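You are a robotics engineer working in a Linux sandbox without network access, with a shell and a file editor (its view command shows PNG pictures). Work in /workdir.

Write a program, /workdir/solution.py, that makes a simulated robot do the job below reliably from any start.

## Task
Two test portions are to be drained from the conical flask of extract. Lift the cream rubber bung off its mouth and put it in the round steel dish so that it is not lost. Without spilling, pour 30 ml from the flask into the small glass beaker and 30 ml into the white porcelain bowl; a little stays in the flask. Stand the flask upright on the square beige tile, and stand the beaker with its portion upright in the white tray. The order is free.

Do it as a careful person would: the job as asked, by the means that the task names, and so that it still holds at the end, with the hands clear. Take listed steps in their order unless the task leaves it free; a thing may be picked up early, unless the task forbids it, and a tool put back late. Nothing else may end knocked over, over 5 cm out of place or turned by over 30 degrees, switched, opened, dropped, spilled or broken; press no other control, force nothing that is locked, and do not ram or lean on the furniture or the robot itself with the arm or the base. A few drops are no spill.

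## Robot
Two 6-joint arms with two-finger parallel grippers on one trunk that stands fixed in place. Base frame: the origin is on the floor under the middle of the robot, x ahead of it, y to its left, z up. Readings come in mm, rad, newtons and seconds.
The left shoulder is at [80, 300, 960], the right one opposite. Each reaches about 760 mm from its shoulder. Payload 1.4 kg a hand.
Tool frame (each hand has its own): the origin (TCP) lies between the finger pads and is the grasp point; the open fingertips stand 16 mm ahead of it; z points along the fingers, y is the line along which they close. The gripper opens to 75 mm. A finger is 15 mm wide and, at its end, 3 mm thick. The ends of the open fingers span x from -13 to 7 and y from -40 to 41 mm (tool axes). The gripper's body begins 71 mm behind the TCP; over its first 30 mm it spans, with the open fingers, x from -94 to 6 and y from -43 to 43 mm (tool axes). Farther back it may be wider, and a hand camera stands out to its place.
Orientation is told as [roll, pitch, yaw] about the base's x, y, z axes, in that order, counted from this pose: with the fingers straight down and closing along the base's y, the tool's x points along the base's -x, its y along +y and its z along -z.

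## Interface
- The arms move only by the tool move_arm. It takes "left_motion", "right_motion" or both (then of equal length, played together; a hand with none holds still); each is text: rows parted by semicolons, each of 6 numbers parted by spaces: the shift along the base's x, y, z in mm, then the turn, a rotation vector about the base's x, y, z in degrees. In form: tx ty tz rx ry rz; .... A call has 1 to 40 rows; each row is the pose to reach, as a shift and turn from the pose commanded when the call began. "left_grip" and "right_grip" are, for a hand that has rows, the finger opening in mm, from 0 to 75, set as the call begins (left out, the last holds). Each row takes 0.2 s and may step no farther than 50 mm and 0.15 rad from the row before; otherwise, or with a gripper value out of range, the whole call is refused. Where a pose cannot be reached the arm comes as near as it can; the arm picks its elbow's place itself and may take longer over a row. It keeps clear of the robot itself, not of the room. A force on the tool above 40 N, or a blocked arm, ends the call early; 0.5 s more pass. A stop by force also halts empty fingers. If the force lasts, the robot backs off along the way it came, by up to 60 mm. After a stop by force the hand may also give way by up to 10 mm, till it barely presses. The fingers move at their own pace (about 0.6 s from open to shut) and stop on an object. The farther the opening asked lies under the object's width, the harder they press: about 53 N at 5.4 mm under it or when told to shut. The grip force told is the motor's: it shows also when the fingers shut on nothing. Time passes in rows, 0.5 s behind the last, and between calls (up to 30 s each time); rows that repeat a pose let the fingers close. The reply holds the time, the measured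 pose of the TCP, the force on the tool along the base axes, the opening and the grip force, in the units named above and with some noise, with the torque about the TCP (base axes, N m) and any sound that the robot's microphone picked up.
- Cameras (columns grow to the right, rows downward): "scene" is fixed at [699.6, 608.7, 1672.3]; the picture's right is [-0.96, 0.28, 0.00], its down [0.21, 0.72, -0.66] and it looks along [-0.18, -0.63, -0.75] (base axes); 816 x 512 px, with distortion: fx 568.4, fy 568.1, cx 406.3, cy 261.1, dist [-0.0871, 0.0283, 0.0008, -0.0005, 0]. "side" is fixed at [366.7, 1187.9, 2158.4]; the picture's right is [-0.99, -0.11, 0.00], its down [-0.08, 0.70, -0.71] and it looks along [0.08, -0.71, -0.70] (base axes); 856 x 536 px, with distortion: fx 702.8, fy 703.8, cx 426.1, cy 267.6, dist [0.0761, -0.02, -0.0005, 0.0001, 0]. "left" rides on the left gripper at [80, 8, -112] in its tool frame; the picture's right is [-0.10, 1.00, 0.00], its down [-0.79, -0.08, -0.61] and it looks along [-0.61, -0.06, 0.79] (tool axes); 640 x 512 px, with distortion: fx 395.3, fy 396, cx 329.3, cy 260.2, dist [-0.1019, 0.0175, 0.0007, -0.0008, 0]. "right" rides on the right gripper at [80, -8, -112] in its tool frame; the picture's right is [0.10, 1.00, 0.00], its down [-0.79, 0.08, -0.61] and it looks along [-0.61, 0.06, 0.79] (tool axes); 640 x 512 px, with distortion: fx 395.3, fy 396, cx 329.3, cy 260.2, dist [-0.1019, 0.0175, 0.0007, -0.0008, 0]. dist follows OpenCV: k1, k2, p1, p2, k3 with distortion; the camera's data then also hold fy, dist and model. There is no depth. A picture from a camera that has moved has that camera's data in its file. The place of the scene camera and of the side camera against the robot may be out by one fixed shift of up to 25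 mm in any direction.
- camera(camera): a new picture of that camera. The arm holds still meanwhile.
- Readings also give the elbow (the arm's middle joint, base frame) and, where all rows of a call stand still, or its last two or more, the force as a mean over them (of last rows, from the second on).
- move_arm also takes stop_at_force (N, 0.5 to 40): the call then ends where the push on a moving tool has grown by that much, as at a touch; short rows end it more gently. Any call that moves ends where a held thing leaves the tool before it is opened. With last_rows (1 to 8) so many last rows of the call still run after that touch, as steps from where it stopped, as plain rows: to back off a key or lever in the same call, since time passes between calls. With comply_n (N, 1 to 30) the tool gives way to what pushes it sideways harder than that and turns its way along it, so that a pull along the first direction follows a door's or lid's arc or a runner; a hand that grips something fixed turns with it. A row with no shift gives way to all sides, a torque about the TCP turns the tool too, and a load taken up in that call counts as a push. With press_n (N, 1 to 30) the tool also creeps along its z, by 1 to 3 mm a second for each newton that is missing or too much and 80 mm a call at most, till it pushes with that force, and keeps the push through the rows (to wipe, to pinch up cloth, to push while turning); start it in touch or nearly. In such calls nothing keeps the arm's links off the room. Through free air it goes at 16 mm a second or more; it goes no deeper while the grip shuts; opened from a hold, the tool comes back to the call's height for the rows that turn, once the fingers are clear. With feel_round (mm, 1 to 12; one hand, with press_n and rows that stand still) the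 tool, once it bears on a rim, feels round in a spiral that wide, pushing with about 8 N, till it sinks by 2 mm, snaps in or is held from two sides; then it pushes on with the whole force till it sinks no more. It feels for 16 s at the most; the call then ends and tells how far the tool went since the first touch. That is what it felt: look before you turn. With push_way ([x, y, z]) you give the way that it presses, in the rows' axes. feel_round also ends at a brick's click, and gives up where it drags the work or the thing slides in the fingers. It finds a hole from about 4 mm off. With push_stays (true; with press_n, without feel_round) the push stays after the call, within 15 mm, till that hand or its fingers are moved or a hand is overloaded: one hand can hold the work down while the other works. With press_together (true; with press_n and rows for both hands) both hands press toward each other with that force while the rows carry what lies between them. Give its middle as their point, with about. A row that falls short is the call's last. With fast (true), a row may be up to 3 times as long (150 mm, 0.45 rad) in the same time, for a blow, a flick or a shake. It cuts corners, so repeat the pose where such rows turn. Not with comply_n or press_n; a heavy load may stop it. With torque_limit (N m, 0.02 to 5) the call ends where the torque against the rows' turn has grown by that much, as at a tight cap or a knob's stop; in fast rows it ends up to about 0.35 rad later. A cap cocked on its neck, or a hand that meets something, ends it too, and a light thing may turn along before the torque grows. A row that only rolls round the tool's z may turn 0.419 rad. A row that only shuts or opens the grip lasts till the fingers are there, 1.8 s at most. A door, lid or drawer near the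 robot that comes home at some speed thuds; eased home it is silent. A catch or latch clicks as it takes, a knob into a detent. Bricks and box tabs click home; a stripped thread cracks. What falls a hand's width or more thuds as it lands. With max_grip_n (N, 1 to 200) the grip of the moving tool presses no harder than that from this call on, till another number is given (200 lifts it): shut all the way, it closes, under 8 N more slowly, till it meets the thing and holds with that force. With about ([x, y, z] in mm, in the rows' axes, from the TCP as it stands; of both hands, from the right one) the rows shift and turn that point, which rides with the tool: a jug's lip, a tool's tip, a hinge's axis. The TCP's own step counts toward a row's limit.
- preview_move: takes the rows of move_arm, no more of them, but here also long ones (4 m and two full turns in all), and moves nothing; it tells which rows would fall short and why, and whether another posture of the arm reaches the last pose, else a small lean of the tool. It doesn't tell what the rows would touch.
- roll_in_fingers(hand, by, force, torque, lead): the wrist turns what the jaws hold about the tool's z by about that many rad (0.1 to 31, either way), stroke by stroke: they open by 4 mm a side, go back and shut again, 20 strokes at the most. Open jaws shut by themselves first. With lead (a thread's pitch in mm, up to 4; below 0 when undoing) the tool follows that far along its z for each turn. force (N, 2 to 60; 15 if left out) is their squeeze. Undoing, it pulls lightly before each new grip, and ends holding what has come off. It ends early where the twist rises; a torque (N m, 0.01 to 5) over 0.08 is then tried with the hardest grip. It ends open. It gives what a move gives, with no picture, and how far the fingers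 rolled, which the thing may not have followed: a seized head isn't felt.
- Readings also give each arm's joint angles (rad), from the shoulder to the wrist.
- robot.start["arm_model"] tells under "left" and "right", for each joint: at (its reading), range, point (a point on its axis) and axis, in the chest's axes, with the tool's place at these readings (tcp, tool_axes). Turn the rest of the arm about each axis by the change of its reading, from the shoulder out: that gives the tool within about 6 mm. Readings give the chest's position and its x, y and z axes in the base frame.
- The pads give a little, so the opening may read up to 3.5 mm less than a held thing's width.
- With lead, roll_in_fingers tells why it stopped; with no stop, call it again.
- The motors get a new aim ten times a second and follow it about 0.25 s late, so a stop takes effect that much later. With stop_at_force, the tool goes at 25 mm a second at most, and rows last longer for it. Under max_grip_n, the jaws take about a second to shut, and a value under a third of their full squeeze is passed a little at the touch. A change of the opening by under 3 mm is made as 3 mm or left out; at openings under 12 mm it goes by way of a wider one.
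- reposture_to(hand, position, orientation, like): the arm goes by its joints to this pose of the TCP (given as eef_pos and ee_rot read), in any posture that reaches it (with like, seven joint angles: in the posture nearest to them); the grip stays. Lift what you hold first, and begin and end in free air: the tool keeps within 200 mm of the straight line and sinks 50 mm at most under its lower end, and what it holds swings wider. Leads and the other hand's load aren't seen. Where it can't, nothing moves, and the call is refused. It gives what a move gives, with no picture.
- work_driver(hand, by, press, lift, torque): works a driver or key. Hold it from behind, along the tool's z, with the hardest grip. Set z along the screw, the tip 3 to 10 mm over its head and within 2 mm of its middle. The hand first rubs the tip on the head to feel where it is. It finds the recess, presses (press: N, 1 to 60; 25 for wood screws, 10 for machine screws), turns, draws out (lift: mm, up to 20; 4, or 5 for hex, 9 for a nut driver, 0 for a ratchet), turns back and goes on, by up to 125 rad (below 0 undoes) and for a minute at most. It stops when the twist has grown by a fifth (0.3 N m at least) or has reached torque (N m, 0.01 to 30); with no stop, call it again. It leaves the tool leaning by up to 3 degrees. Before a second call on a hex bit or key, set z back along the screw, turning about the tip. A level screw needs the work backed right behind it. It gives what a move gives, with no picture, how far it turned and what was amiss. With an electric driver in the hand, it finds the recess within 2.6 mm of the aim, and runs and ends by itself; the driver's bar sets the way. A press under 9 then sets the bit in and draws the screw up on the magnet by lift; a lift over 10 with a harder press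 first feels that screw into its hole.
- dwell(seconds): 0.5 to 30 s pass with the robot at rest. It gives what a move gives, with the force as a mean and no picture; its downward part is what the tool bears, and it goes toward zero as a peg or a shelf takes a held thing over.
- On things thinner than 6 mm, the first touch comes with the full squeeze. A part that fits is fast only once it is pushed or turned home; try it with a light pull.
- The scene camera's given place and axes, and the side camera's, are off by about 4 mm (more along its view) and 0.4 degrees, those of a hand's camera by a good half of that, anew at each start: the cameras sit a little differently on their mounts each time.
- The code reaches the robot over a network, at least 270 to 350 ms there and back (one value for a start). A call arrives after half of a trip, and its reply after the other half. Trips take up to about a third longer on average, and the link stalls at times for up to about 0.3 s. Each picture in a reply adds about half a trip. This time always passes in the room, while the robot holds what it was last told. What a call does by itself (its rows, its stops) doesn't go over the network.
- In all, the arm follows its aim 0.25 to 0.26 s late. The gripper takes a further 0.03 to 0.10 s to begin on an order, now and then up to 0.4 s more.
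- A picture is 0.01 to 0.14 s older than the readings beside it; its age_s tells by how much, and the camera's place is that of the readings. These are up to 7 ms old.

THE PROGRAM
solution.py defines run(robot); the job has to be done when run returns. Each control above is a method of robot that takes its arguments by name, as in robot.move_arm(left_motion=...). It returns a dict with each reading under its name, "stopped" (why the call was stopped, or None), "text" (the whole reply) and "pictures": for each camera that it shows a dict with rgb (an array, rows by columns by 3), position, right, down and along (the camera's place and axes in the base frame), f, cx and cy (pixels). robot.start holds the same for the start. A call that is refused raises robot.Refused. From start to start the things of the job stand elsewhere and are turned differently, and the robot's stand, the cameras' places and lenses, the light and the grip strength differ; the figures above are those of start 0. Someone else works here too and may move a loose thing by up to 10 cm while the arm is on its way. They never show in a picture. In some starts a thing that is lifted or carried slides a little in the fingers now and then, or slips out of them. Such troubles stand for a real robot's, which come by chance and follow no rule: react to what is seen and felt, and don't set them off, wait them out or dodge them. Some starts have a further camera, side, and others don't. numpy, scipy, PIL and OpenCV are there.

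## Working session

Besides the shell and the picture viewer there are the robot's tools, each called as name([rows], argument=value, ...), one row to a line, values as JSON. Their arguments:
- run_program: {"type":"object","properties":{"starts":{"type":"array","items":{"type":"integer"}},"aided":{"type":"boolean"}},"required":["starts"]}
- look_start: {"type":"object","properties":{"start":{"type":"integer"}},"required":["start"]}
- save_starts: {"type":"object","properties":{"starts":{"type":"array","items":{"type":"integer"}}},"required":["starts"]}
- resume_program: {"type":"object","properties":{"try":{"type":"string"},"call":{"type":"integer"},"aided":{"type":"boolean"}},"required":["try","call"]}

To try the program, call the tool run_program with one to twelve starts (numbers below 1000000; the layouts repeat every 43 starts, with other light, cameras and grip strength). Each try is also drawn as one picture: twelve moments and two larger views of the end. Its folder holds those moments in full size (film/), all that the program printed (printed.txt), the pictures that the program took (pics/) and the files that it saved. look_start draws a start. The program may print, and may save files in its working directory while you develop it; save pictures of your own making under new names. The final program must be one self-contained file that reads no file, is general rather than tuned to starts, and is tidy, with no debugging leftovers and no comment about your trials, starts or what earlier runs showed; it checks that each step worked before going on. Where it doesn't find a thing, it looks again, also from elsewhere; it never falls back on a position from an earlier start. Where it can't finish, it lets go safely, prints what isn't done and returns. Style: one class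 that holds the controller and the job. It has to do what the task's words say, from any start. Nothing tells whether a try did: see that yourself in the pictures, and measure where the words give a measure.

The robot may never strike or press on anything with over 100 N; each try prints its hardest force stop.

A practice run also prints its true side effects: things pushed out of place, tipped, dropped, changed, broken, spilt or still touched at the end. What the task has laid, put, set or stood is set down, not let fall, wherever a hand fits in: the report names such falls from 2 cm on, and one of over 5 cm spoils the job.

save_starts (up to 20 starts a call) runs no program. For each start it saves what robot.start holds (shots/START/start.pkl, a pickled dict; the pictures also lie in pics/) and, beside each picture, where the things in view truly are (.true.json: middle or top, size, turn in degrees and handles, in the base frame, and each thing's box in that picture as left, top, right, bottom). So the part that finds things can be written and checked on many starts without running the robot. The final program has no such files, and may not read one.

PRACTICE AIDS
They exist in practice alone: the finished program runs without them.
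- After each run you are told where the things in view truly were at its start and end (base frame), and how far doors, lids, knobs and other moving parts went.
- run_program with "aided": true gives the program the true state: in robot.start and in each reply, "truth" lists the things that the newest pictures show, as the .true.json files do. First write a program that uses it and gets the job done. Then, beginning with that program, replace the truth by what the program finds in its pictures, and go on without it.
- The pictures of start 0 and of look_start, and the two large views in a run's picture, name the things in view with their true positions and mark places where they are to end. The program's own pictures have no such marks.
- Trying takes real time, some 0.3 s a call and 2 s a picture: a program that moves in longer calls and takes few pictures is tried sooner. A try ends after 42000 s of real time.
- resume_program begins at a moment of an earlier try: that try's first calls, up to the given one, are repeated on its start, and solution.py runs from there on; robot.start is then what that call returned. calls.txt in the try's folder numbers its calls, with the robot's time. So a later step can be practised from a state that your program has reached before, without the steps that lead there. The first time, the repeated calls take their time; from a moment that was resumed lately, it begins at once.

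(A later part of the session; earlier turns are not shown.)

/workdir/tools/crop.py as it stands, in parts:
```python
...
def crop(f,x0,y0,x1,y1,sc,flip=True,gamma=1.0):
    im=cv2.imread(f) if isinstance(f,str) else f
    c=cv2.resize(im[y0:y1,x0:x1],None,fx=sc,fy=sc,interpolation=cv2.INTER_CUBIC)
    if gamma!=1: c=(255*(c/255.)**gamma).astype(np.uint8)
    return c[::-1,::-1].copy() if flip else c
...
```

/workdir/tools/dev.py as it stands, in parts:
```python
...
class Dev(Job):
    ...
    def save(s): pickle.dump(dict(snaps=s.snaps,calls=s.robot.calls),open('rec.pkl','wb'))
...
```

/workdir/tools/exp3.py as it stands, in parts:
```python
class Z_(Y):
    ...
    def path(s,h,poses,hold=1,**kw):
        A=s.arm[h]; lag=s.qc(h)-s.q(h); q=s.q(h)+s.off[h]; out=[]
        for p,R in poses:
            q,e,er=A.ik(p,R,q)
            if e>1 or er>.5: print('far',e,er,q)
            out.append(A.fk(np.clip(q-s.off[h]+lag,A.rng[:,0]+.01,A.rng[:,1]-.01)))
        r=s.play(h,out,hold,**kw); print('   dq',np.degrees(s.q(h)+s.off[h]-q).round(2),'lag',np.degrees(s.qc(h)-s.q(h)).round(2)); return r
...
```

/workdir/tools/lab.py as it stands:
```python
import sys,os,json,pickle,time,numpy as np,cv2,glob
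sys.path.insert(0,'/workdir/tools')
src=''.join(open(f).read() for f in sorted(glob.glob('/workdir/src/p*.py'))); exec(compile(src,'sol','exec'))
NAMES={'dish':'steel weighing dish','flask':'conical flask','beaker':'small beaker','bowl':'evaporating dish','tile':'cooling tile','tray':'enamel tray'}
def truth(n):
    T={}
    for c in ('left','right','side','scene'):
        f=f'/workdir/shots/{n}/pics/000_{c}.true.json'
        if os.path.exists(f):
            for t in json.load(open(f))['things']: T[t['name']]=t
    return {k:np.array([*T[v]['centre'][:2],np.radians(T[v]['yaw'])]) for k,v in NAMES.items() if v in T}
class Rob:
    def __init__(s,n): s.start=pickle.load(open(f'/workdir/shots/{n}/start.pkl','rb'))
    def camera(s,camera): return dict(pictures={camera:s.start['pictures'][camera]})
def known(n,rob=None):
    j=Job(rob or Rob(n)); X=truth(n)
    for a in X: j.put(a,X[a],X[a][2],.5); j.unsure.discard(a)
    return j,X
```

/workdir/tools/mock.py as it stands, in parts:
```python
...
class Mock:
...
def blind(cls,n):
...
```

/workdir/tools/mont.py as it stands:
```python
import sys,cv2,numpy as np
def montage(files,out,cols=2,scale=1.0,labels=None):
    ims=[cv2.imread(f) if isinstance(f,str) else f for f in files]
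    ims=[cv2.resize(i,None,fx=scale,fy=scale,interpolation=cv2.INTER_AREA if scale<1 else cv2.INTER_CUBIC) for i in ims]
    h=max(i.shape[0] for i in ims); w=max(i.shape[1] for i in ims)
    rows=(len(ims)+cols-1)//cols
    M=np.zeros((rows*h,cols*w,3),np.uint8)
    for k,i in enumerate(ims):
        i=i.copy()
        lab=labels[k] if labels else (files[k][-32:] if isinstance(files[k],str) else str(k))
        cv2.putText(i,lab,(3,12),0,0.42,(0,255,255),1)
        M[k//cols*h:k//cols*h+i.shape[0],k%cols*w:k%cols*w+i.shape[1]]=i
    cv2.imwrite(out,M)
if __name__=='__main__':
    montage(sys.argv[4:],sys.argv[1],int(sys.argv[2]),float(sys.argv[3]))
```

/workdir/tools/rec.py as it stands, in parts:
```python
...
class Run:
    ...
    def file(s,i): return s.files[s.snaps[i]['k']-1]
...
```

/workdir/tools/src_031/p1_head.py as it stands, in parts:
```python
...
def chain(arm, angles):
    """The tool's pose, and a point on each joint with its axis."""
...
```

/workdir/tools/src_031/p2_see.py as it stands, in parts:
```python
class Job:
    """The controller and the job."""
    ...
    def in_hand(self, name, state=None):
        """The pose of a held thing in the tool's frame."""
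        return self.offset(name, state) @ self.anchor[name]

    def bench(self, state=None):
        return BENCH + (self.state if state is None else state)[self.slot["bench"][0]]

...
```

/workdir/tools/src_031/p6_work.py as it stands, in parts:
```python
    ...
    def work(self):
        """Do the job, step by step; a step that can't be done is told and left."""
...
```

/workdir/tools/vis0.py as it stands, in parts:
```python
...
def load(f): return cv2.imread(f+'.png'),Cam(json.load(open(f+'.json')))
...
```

View /workdir/view/a.png

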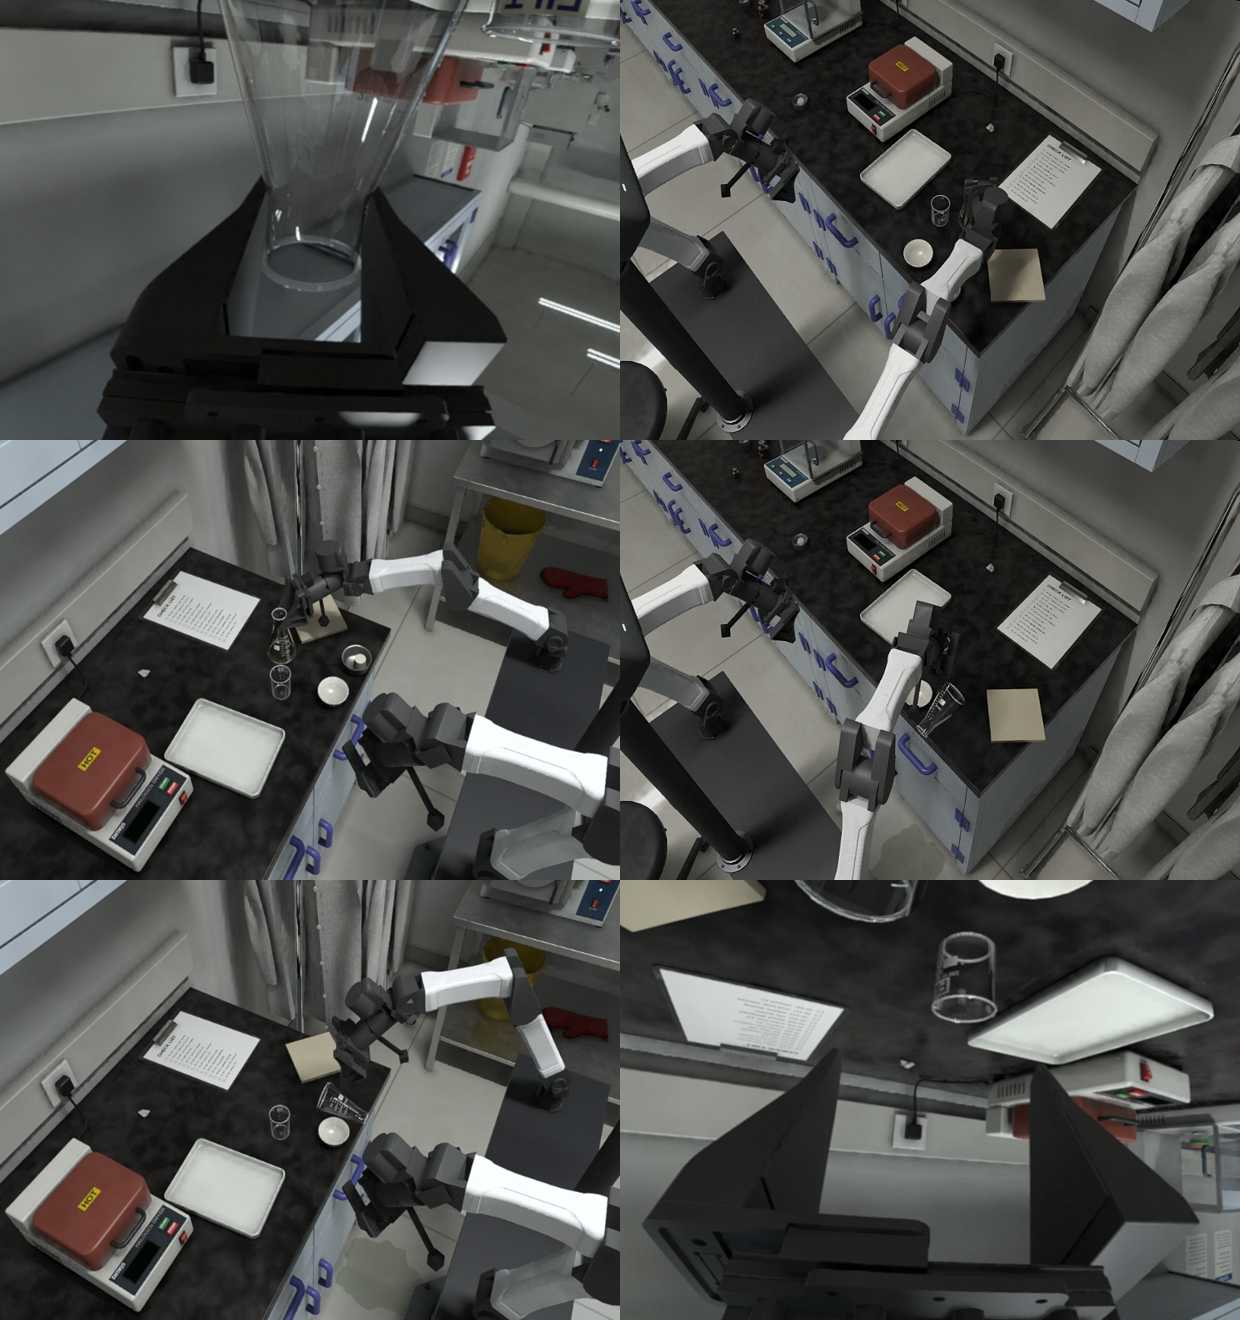

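```bash
cd /workdir; for d in runs/0[2-3]*; do s=${d##*start}; echo -n "$d:$((s%43)) "; done; echo; grep -n "GRASPS" -A14 src/p1_head.py | head -60; grep -n "def firm" -A12 src/p1_head.py; grep -n "def well_gripped" -A14 src/p1_head.py; grep -n "def slippage" -A10 src/p1_head.py; cat tools/cl.py; cat tools/m1.py
```

```text
runs/020_start116:30 runs/020_start142:13 runs/020_start154:25 runs/020_start197:25 runs/020_start87:1 runs/020_start98:12 runs/020_start99:13 runs/021_start17827:25 runs/021_start25651:23 runs/021_start28217:9 runs/021_start29086:18 runs/021_start37760:6 runs/021_start40:40 runs/021_start41:41 runs/021_start42:42 runs/021_start43503:30 runs/021_start45618:38 runs/021_start69404:2 runs/021_start80133:24 runs/023_start29086:18 runs/024_start69404:2 runs/025_start42:42 runs/026_start42:42 runs/027_start0:0 runs/027_start10:10 runs/027_start14:14 runs/027_start20:20 runs/027_start22:22 runs/027_start28217:9 runs/027_start29:29 runs/027_start29086:18 runs/027_start3:3 runs/027_start34:34 runs/027_start37:37 runs/027_start42:42 runs/028_start0:0 runs/029_start10613:35 runs/029_start13192:34 runs/029_start13519:17 runs/029_start14957:36 runs/029_start20583:29 runs/029_start24494:27 runs/029_start27499:22 runs/029_start38793:7 runs/029_start50021:12 runs/029_start60220:20 runs/029_start68796:39 runs/029_start68854:11 runs/031_start12928:28 runs/031_start1650:16 runs/031_start20661:21 runs/031_start25292:8 runs/031_start27804:26 runs/031_start43764:33 runs/031_start43849:32 runs/031_start44852:3 runs/031_start5523:19 runs/031_start66135:1 runs/031_start68874:31 runs/031_start83218:13 
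46:GRASPS = {
47-    "bung": SimpleNamespace(force=20, weight=0.3,
48-                            holds=((18, 2, 24), (18, 2, 34), (18, 3, 14), (25, 0, 72), (25, 0, 55))),
49-    "flask": SimpleNamespace(force=200, weight=2.05,
50-                             holds=((108, 5, 18), (108, 5, 26), (108, 5, 34), (109, 6, 10), (116, 8, 3),
51-                                    (114, 11.5, 5))),
52-    "beaker": SimpleNamespace(force=25, weight=0.5,
53-                              holds=((46, 0, 42), (46, 0, 52), (54, 0, 35), (46, 0, 62), (58, 3, 28))),
54-}
55-
56-# The portion (ml), and the inside of the two vessels as (height, radius).
57-PORTION = 30.0
58-INSIDES = {
59-    "beaker": [(2.3, 24.5), (32, 24.5)],
60-    "bowl": [(4.2, 22.7), (5, 24.1), (9, 27.6), (13, 30.2), (18, 33), (25, 36.3), (32, 39.3)],
252:def firm(grip):
253-    """Whether a thing with this pose in the tool's frame lies between the pads, not just the fingertips."""
254-    return np.linalg.inv(grip)[0, 3] > -9.8
255-
256-
257-def slippage(before, after):
258-    """How far a thing has moved in the fingers between two grips; one is as far as it may."""
259-    change = gap(np.linalg.inv(after), np.linalg.inv(before))
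260-    return max(np.linalg.norm(change[:3]) / 13, np.linalg.norm(change[3:]) / (11 * DEG))
261-
262-
263-def finger_points(opening, side):
264-    return (FINGER + [0, opening / 2, 0]) * [1, side, 1]
247:def well_gripped(name, grip, width, on_flask):
248-    """Whether the fingers' opening fits a thing; too wide for the bung, they have caught the flask's lip."""
249-    return -9 < width - held_width(name, grip) < (3 if on_flask else 12 if name == "bung" else 9)
250-
251-
252-def firm(grip):
253-    """Whether a thing with this pose in the tool's frame lies between the pads, not just the fingertips."""
254-    return np.linalg.inv(grip)[0, 3] > -9.8
255-
256-
257-def slippage(before, after):
258-    """How far a thing has moved in the fingers between two grips; one is as far as it may."""
259-    change = gap(np.linalg.inv(after), np.linalg.inv(before))
260-    return max(np.linalg.norm(change[:3]) / 13, np.linalg.norm(change[3:]) / (11 * DEG))
261-
257:def slippage(before, after):
258-    """How far a thing has moved in the fingers between two grips; one is as far as it may."""
259-    change = gap(np.linalg.inv(after), np.linalg.inv(before))
260-    return max(np.linalg.norm(change[:3]) / 13, np.linalg.norm(change[3:]) / (11 * DEG))
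261-
262-
263-def finger_points(opening, side):
264-    return (FINGER + [0, opening / 2, 0]) * [1, side, 1]
265-
266-
267-def hand_balls(opening):
from lab import *
from mont import montage
from crop import *
class Clean:
    def __init__(s,run,n):
        s.n=n; s.dir=f'/workdir/runs/{run}_start{n}'; s.start=Rob(n).start
        s.calls=[l.split() for l in open(s.dir+'/calls.txt') if l.split() and l.split()[0].isdigit()]
        F=sorted(glob.glob(s.dir+'/pics/*.png'),key=lambda f:int(os.path.basename(f).split('_')[0])); F=[f for f in F if not os.path.basename(f).startswith('000_')]
        C=[int(c[0]) for c in s.calls if c[3]=='camera']; assert len(C)==len(F),(len(C),len(F)); s.file=dict(zip(C,F))
        s.rests=[int(c[0]) for c in s.calls if c[3]=='dwell']
    def pic(s,k):
        d=json.load(open(s.file[k][:-3]+'json')); d['rgb']=cv2.imread(s.file[k])[...,::-1]; return d
    def cam(s,k): return s.file[k].split('_')[-1][:-4]
    def camera(s,camera): return dict(pictures={camera:s.cur})
    def job(s):
        j,X=known(s.n,s); j.reply=dict(j.reply)
        for k in sorted(s.file)[:4]:
            if s.cam(k) not in j.cast:
                v=s.view(j,k)
                if v.camera in HANDS: j.check_mount(v)
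                j.fuse([v],STANDING)
        return j
    def view(s,j,k):
        s.cur=s.pic(k); c=s.cam(k)
        if c in HANDS:
            a=j.arms[c]; T=camera_pose(s.cur)@np.linalg.inv(a.told_mount); q0=j.readings(c); q,ok=solve_arm(a,T,j.seed(c,T[:3,3]))
            r=np.zeros(7); r[JOINTS]=q; j.reply[c+'_joint angles']=r; j.loosen(c+' joints',0.5*DEG*np.sqrt(np.linalg.norm(q-q0))); j.loosen(c,np.array([1,1,1,0,0,0])*np.sqrt(np.linalg.norm(q-q0)))
        return j.take_view(c)
from mock import *
for n in map(int,sys.argv[1:]):
    r=Mock(n); t0=time.time(); out=['%2d'%n]
    class J(blind(Job,n)):
        def carry(s,h,name,*a):
            p=s.spot(name); t=time.time(); Job.carry(s,h,name,*a); out.append('%s%s>%s'%(h[0].upper(),name[:2],s.support[name] or (s.spot(name)[:2].round().astype(int).tolist())))
        def close_in(s,h,name,way,m):
            if name=='flask': out.append(str(way[1]).replace(' ',''))
            return Job.close_in(s,h,name,way,m)
        def arrange(s):
            t=time.time(); Job.arrange(s); out.append('arr%ds'%(time.time()-t))
        def take_position(s,v,k):
            p=Job.take_position(s,v,k)
            if p is None: out.append(v+' NONE'); return p
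            e=(s.tool('left')@s.arms['left'].mount)[:3,3]-s.spot(v)-UP*17
            out.append('%s(%d,%d,%d|d%d e%d f%.2f)'%(v[:2],round(p.side/DEG),round((p.heading-p.side-s.heading('right',s.spot(v)))/DEG),p.fall,np.linalg.norm(e),np.degrees(np.arcsin(e[2]/np.linalg.norm(e))),next(s.lookouts(p,s.in_hand('flask')),[9])[0])); return p
    j=J(r)
    import io,contextlib; f=io.StringIO()
    with contextlib.redirect_stdout(f): j.work()
    print(*out,f.getvalue().replace('\n',' '),'sim %d real %d'%(r.t,time.time()-t0),flush=True)
```

```bash
cd /workdir/tools; export OMP_NUM_THREADS=1 OPENBLAS_NUM_THREADS=1; timeout 500 python m1.py 16 21 26; ls -d ../runs/*start16 ../runs/*start59; cat mock.py | head -80
```

```text
16 (116,8,3) Rfl>[735, -13] arr14s Rbu>dish arr1s (109,6,10) be(70,12,11|d379 e37 f0.12) bo(50,55,8|d319 e48 f0.06) Rfl>tile Lbe>tray done, with 30 ml in the beaker and 30 ml in the bowl  sim 327 real 24
21 Rbu>dish arr0s (108,5,26) be(40,40,7|d419 e37 f0.16) bo(50,55,10|d349 e35 f0.24) Rfl>tile Lbe>tray done, with 30 ml in the beaker and 30 ml in the bowl  sim 277 real 7
26 (109,6,10) Rfl>[732, -14] arr9s Rbu>dish arr1s (108,5,18) be(70,12,14|d349 e33 f0.14) bo(50,40,7|d349 e47 f0.09) Rfl>tile Lbe>tray done, with 30 ml in the beaker and 30 ml in the bowl  sim 324 real 18
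../runs/016_start59
from lab import *
import lab
class Mock:
    def __init__(s,n):
        s.start=pickle.load(open(f'/workdir/shots/{n}/start.pkl','rb')); s.start['truth']=[]
        for c in ('scene','left','right','side'): s.start['truth']+=json.load(open(f'/workdir/shots/{n}/pics/000_{c}.true.json'))['things']
        s.A={h:make_arm(s.start,h) for h in HANDS}; s.q={h:a.zero.copy() for h,a in s.A.items()}; s.t=0; s.n=0; s.p={h:a.zero.copy() for h,a in s.A.items()}; s.w={h:75. for h in HANDS}; s.job=None; s.calls=0; s.Refused=KeyboardInterrupt
    def rep(s):
        r={k:v for k,v in s.start.items() if k not in('pictures','arm_model')}; r['t']=round(s.t,1); r['stopped']=None
        for h,a in s.A.items():
            q=s.p[h]-(s.job.sag(h,s.p[h],s.job.arms[h].weight) if s.job else 0)
            r[h+'_joint angles']=np.insert(q,2,0).round(3); r[h+'_grip_width']=s.w[h]; r[h+'_eef_pos']=chain(a,q)[0][:3,3]
        return r
    def move_arm(s,**k):
        s.calls+=1; assert s.calls<1500
        for h,a in s.A.items():
            if h+'_motion' in k:
                T=chain(a,s.q[h])[0]; rows=np.array([[float(v) for v in r.split()] for r in k[h+'_motion'].split(';')]); assert len(rows)<=40
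                last=T
                for r in rows:
                    G=pose(T[:3,3]+r[:3],rotation(r[3:]*DEG)@T[:3,:3]); g=gap(G,last); last=G
                    assert np.linalg.norm(g[:3])<50 and np.linalg.norm(g[3:])<.15,g
                    s.q[h],ok=solve_arm(a,G,s.q[h]); s.t+=.2; s.p[h]=np.clip(s.p[h],s.q[h]-.9*FRICTION,s.q[h]+.9*FRICTION)
                    if not ok and np.linalg.norm(gap(G,chain(a,s.q[h])[0])[:3])>3: print('mock: short row',h,round(s.t),s.q[h].round(2))
            if h+'_grip' in k:
                s.w[h]=k[h+'_grip']
                if s.w[h]==0:
                    z=s.job.tool(h)[2,3]-BENCH; s.w[h]=31.5 if z>140 else 52 if np.linalg.norm((s.job.tool(h)[:3,3]-s.job.spot('beaker'))[:2])<20 else np.interp(z,[26,102],[74,37.5])
        s.t+=.9; return s.rep()
    def dwell(s,seconds): s.t+=seconds+.4; return s.rep()
    def camera(s,camera): s.n+=1; s.t+=.5; return dict(stopped=None,pictures={camera:s.start['pictures'][camera]},truth=s.start['truth'])
def blind(cls,n):
    X=truth(n)
    class B(cls):
        def __init__(s,r):
            cls.__init__(s,r); m=getattr(r,"r",r); m.job=s; s._m=None
        def look(s,*h): getattr(s.robot,"r",s.robot).n+=len(h)+2; return [None]
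        def presence(s,*a): return .8,2
        def gauge(s,v):
            s.out=max(getattr(s,'out',0),(s.tilt()/DEG-89.5)*5); s.got=getattr(s,'got',{}); s.got[v]=s.out-sum(x for k,x in s.got.items() if k!=v); return s.got[v]-(UNSEEN[v] if s.tilt()>1 else 0)
        def bare(s,*a): return True
        def survey(s):
            for h in HANDS: assert s.travel(h,s.rest_pose(h))
            for a in X: s.put(a,X[a],X[a][2],.5); s.unsure.discard(a)
    return Bls: cannot access '../runs/*start16': No such file or directory
```

```bash
cd /workdir; cat > tools/h20.py <<'E'
import sys,glob,os,json,numpy as np
from PIL import Image, ImageDraw
# the right camera's picture just after the last lift before the first dwell
tiles=[]
for d in sorted(glob.glob('/workdir/runs/031_*'))+sorted(glob.glob('/workdir/runs/029_*')):
    calls=[l.split() for l in open(d+'/calls.txt') if l.split() and l.split()[0].isdigit()]
    F=sorted(glob.glob(d+'/pics/*.png'),key=lambda f:int(os.path.basename(f).split('_')[0])); F=[f for f in F if not os.path.basename(f).startswith('000_')]
    C=[int(c[0]) for c in calls if c[3]=='camera']; file=dict(zip(C,F))
    dw=[int(c[0]) for c in calls if c[3]=='dwell']; end=dw[0] if dw else 120
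    kinds=''.join(c[3][0] for c in calls[:end])
    k=kinds.rfind('mmmmc')+5
    while 'right' not in file[k]: k+=1
    im=Image.open(file[k]).crop((200,150,470,400)).resize((216,200)); ImageDraw.Draw(im).text((2,2),d.split('/')[-1]+' '+str(k),fill=(255,255,0)); tiles.append(im)
out=Image.new('RGB',(216*6,200*4))
for i,t in enumerate(tiles): out.paste(t,((i%6)*216,(i//6)*200))
out=out.point(lambda v:min(255,int(255*(v/255)**0.6)))
out.save('/workdir/view/a.png')
E
python tools/h20.py
```

```text
(no output)
```

View /workdir/view/a.png

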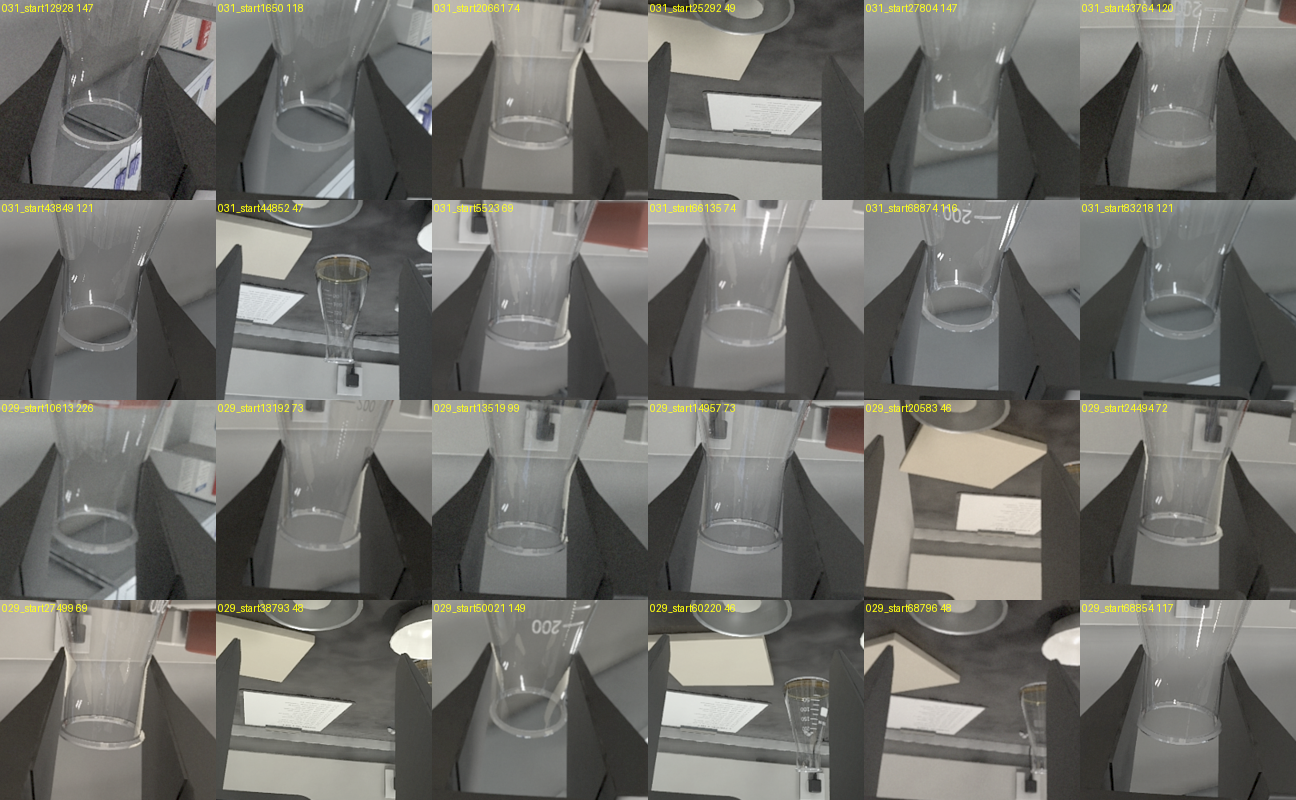

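```bash
cd /workdir/tools; export OMP_NUM_THREADS=1 OPENBLAS_NUM_THREADS=1; cat > m9.py <<'E'
from mock import *
for n in map(int,sys.argv[1:]):
    r=Mock(n)
    class J(blind(Job,n)):
        def run_path(s,h,path,speed=None,**o):
            a=s.arms[h]
            if a.held in('flask','beaker') and speed is None:
                P=np.array([(chain(a,q)[0]@s.in_hand(a.held))[:3,3] for q in path])-[0,0,s.bench()]
                t=r.t; ok=Job.run_path(s,h,path,speed,**o)
                print(n,a.held,'from',P[0].round(),'to',P[-1].round(),'minx %d maxz %d len %d t %.1f'%(P[:,0].min(),P[:,2].max(),np.linalg.norm(np.diff(P,axis=0),axis=1).sum(),r.t-t),flush=True); return ok
            return Job.run_path(s,h,path,speed,**o)
    J(r).work()
E
timeout 550 python m9.py 16 28 32 13 21
```

```text
16 flask from [767.  -3.  41.] to [725. -21.  40.] minx 725 maxz 40 len 45 t 4.3
16 flask from [718. -23.  42.] to [691.  43. 133.] minx 638 maxz 132 len 220 t 5.3
16 flask from [690.  42. 133.] to [572.  -5.  94.] minx 571 maxz 133 len 133 t 5.5
16 flask from [571.  -5.  93.] to [ 704. -206.   53.] minx 570 maxz 93 len 246 t 7.9
16 beaker from [675.  71.  47.] to [719. 275.  48.] minx 674 maxz 48 len 209 t 4.9
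done, with 30 ml in the beaker and 30 ml in the bowl
28 flask from [729.  34.  43.] to [699.  15.  42.] minx 699 maxz 43 len 35 t 2.5
28 flask from [701.   6.  45.] to [565.  26. 133.] minx 564 maxz 132 len 163 t 5.7
28 flask from [564.  26. 134.] to [570. -87.  94.] minx 563 maxz 133 len 120 t 3.7
28 flask from [570. -87.  93.] to [ 734. -238.   56.] minx 569 maxz 93 len 227 t 7.7
28 beaker from [543.  52.  46.] to [694. 221.  48.] minx 542 maxz 48 len 228 t 5.3
done, with 30 ml in the beaker and 29 ml in the bowl
32 flask from [706.  54.  41.] to [598.  58. 133.] minx 597 maxz 132 len 141 t 5.5
32 flask from [597.  58. 133.] to [ 535. -108.   94.] minx 534 maxz 132 len 182 t 4.7
32 flask from [ 534. -108.   93.] to [ 676. -204.   53.] minx 533 maxz 93 len 177 t 6.3
32 beaker from [576.  84.  46.] to [644. 221.  48.] minx 575 maxz 48 len 153 t 4.1
done, with 30 ml in the beaker and 30 ml in the bowl
only the fingertips reach the flask; taking it anew
13 flask from [737.  -3.  42.] to [576.  92. 133.] minx 576 maxz 132 len 208 t 6.1
13 flask from [575.  92. 133.] to [662.   4.  94.] minx 575 maxz 133 len 129 t 3.9
13 flask from [661.   3.  93.] to [ 709. -139.   53.] minx 660 maxz 92 len 155 t 7.3
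13 beaker from [553. 116.  46.] to [694. 270.  48.] minx 552 maxz 48 len 210 t 5.1
done, with 30 ml in the beaker and 29 ml in the bowl
21 flask from [692. -66.  44.] to [560. -32. 133.] minx 560 maxz 132 len 162 t 5.7
21 flask from [560. -31. 133.] to [ 567. -168.   94.] minx 559 maxz 133 len 142 t 4.1
21 flask from [ 566. -168.   94.] to [ 721. -269.   56.] minx 566 maxz 93 len 190 t 7.3
21 beaker from [545.  -2.  46.] to [694. 221.  48.] minx 545 maxz 48 len 270 t 5.9
done, with 30 ml in the beaker and 30 ml in the bowl
```

View /workdir/runs/031_start1650/film/10_216s.png

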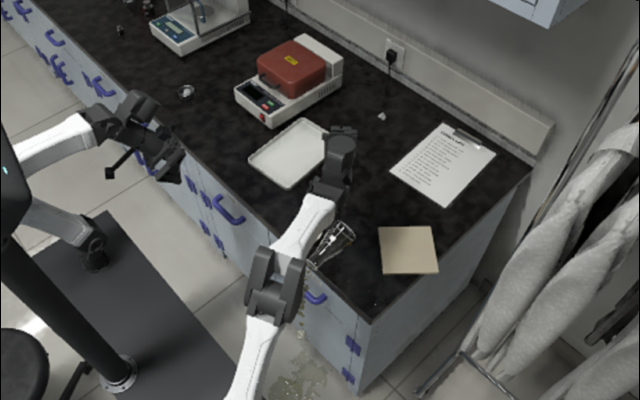

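View /workdir/runs/031_start20661/film.png

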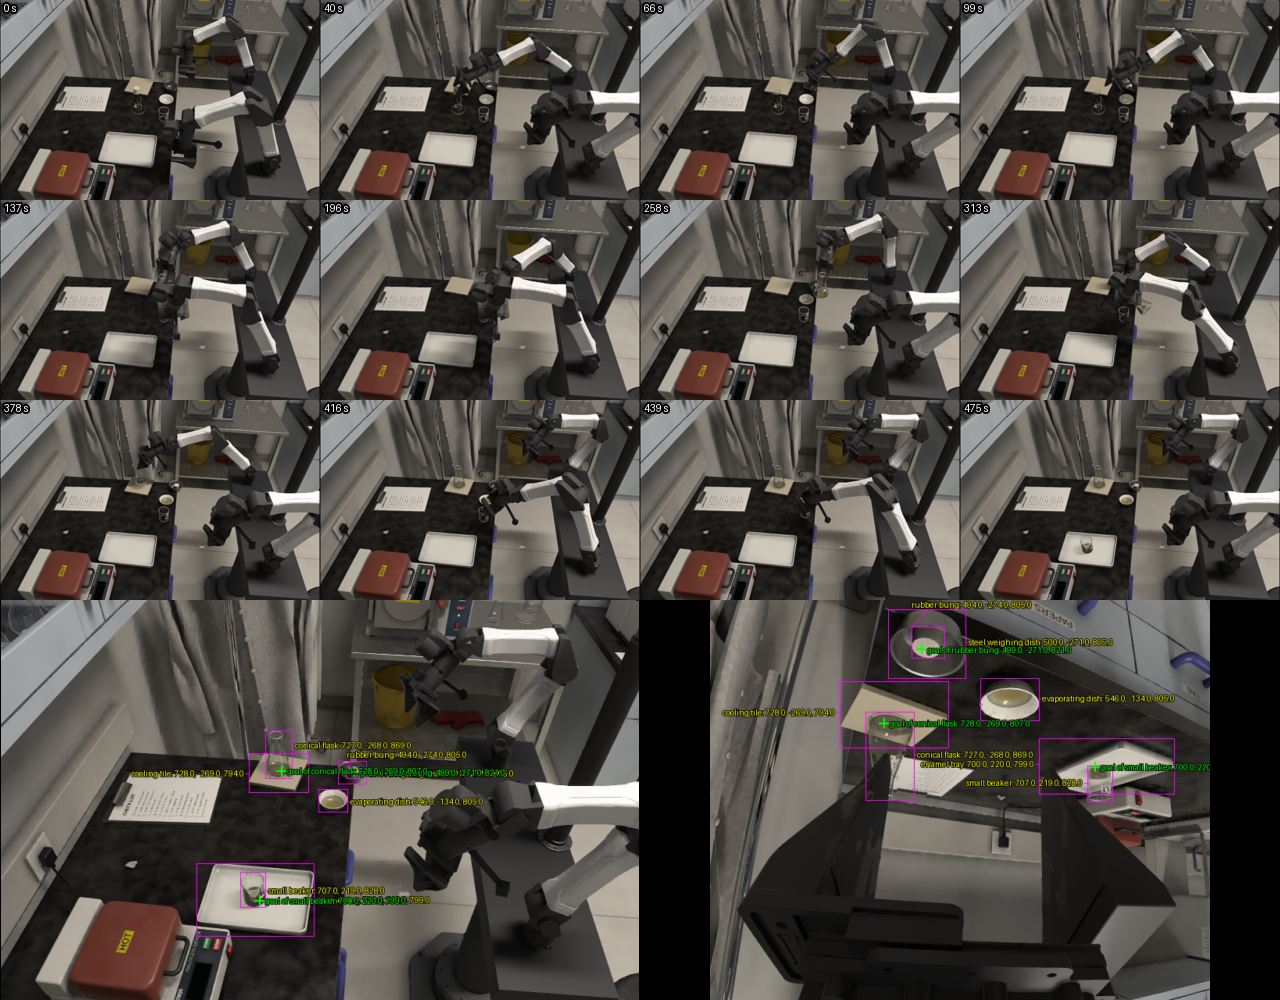

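```bash
cd /workdir; cat runs/031_start20661/printed.txt; ls runs/031_start20661/pics | grep png | tr '\n' ' '; cat tools/h18.py tools/crop.py
```

```text
done, with 32 ml in the beaker and 27 ml in the bowl
000_left.png 000_right.png 000_scene.png 000_side.png 004_scene.png 005_side.png 006_left.png 007_right.png 010_scene.png 011_side.png 012_right.png 014_scene.png 015_side.png 016_right.png 018_scene.png 019_side.png 020_right.png 022_scene.png 023_side.png 024_right.png 034_scene.png 035_side.png 036_right.png 039_scene.png 040_side.png 041_left.png 042_right.png 045_scene.png 046_side.png 047_right.png 059_scene.png 060_side.png 061_right.png 064_scene.png 065_side.png 066_right.png 069_scene.png 070_side.png 071_right.png 073_scene.png 074_side.png 075_right.png 077_scene.png 078_side.png 079_right.png 085_scene.png 086_side.png 087_right.png 090_scene.png 091_side.png 092_left.png 093_right.png 096_scene.png 097_side.png 098_left.png 099_right.png 102_scene.png 103_side.png 104_left.png 105_right.png 107_scene.png 108_side.png 109_left.png 110_right.png 114_left.png 115_left.png 116_left.png 119_left.png 120_left.png 121_left.png 125_left.png 126_left.png 127_left.png 131_left.png 132_left.png 133_left.png 136_left.png 137_left.png 138_left.png 143_left.png 144_left.png 145_left.png 149_scene.png 150_side.png 151_left.png 152_right.png 154_scene.png 155_side.png 156_left.png 157_right.png 159_scene.png 160_side.png 161_left.png 162_right.png 164_scene.png 165_side.png 166_left.png 167_right.png 173_scene.png 174_side.png 175_left.png 176_right.png 178_scene.png 179_side.png 180_left.png 181_right.png 183_scene.png 184_side.png 185_left.png 186_right.png 188_scene.png 189_side.png 190_left.png 191_right.png 193_scene.png 194_side.png 195_left.png 196_right.png 198_scene.png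 199_side.png 200_left.png 201_right.png 204_left.png 205_left.png 206_left.png 210_left.png 211_left.png 212_left.png 215_left.png 216_left.png 217_left.png 220_left.png 221_left.png 222_left.png 226_left.png 227_left.png 228_left.png 233_left.png 234_left.png 235_left.png 238_scene.png 239_side.png 240_left.png 241_right.png 243_scene.png 244_side.png 245_right.png 251_scene.png 252_side.png 253_right.png 256_scene.png 257_side.png 258_left.png 260_scene.png 261_side.png 262_left.png 264_scene.png 265_side.png 266_left.png 268_scene.png 269_side.png 270_left.png 275_scene.png 276_side.png 277_left.png 279_scene.png 280_side.png 281_left.png 282_right.png 284_scene.png 285_side.png 286_left.png 292_scene.png 293_side.png 294_left.png from lab import *
from mont import montage
ims=[];labs=[]
for run in sys.argv[1:]:
    for d in sorted(glob.glob(f'/workdir/runs/{run}_*')):
        f=sorted(glob.glob(d+'/pics/*_left.png'),key=lambda f:int(os.path.basename(f).split('_')[0]))[-1]
        ims.append(cv2.imread(f)[0:230,160:520][::-1,::-1].copy()); labs.append(os.path.basename(d))
montage(ims,'/workdir/view/a.png',4,.9,labs)
import cv2,numpy as np
def crop(f,x0,y0,x1,y1,sc,flip=True,gamma=1.0):
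    im=cv2.imread(f) if isinstance(f,str) else f
    c=cv2.resize(im[y0:y1,x0:x1],None,fx=sc,fy=sc,interpolation=cv2.INTER_CUBIC)
    if gamma!=1: c=(255*(c/255.)**gamma).astype(np.uint8)
    return c[::-1,::-1].copy() if flip else c
def hcat(ims):
    h=max(i.shape[0] for i in ims); return np.hstack([np.pad(i,((0,h-i.shape[0]),(0,4),(0,0))) for i in ims])
def vcat(ims):
    w=max(i.shape[1] for i in ims); return np.vstack([np.pad(i,((0,4),(0,w-i.shape[1]),(0,0))) for i in ims])
```

```bash
cd /workdir/tools; cat > h21.py <<'E'
from lab import *
from mont import montage
from crop import *
d=f'/workdir/runs/{sys.argv[1]}'; cam=sys.argv[2]; P=np.array([float(v) for v in sys.argv[3].split(',')]); R=int(sys.argv[4])
ims=[];labs=[]
for f in sorted(glob.glob(d+f'/pics/*_{cam}.png'),key=lambda f:int(os.path.basename(f).split('_')[0])):
    c=json.load(open(f[:-3]+'json')); v=P-c['position']; z=v@c['along']
    if z<=0: continue
    u,w=int(c['cx']+c['f']*(v@c['right'])/z),int(c['cy']+c['f']*(v@c['down'])/z); r=int(R*c['f']/z)
    im=cv2.imread(f)
    if not(0<u<im.shape[1] and 0<w<im.shape[0]): continue
    im=np.pad(im,((r,r),(r,r),(0,0)))[w:w+2*r,u:u+2*r]
    im=cv2.resize(im,(180,180),interpolation=cv2.INTER_CUBIC); im=(255*(im/255.)**.65).astype(np.uint8); cv2.drawMarker(im,(90,90),(0,0,255),markerSize=6)
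    ims.append(im); labs.append(os.path.basename(f)[:3])
montage(ims,'/workdir/view/a.png',7,1,labs)
E
python h21.py 031_start20661 side 520,-250,805 130; cp ../view/a.png ../view/b.png;  python h21.py 031_start20661 scene 520,-250,805 130; grep -o '"name": "[^"]*", "[a-z]*": \[[^]]*\]' ../shots/21/pics/000_scene.true.json | head; head -c 700 ../shots/21/pics/000_scene.true.json
```

```text
"name": "rubber bung", "centre": [700.0, -63.0, 939.0]
"name": "steel weighing dish", "centre": [531.0, -265.0, 805.0]
"name": "conical flask", "centre": [699.0, -63.0, 857.0]
"name": "small beaker", "centre": [550.0, -5.0, 824.0]
"name": "evaporating dish", "centre": [547.0, -138.0, 805.0]
"name": "cooling tile", "centre": [728.0, -269.0, 794.0]
"name": "enamel tray", "centre": [700.0, 220.0, 799.0]
"name": "moisture analyser power switch", "centre": [726.0, 390.0, 833.0]
"name": "moisture analyser stop key", "centre": [747.0, 395.0, 865.0]
"name": "moisture analyser start key", "centre": [770.0, 395.0, 865.0]
{"time_s": 0.0, "things": [{"name": "rubber bung", "centre": [700.0, -63.0, 939.0], "size": [38.0, 38.0, 26.0], "yaw": -163.0, "tilt": 0, "foot_top_z": [926.0, 952.0], "box": [493, 234, 517, 260]}, {"name": "steel weighing dish", "centre": [531.0, -265.0, 805.0], "size": [83.0, 85.0, 34.0], "yaw": -33.0, "tilt": 0, "foot_top_z": [788.0, 822.0], "box": [371, 364, 425, 415]}, {"name": "conical flask", "centre": [699.0, -63.0, 857.0], "size": [81.0, 83.0, 138.0], "yaw": -163.0, "tilt": 0, "foot_top_z": [788.0, 926.0], "box": [472, 247, 518, 316]}, {"name": "small beaker", "centre": [550.0, -5.0, 824.0], "size": [56.0, 53.0, 72.0], "yaw": -110.0, "tilt": 0, "foot_top_z": [788.0, 860.0], "box": [
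```

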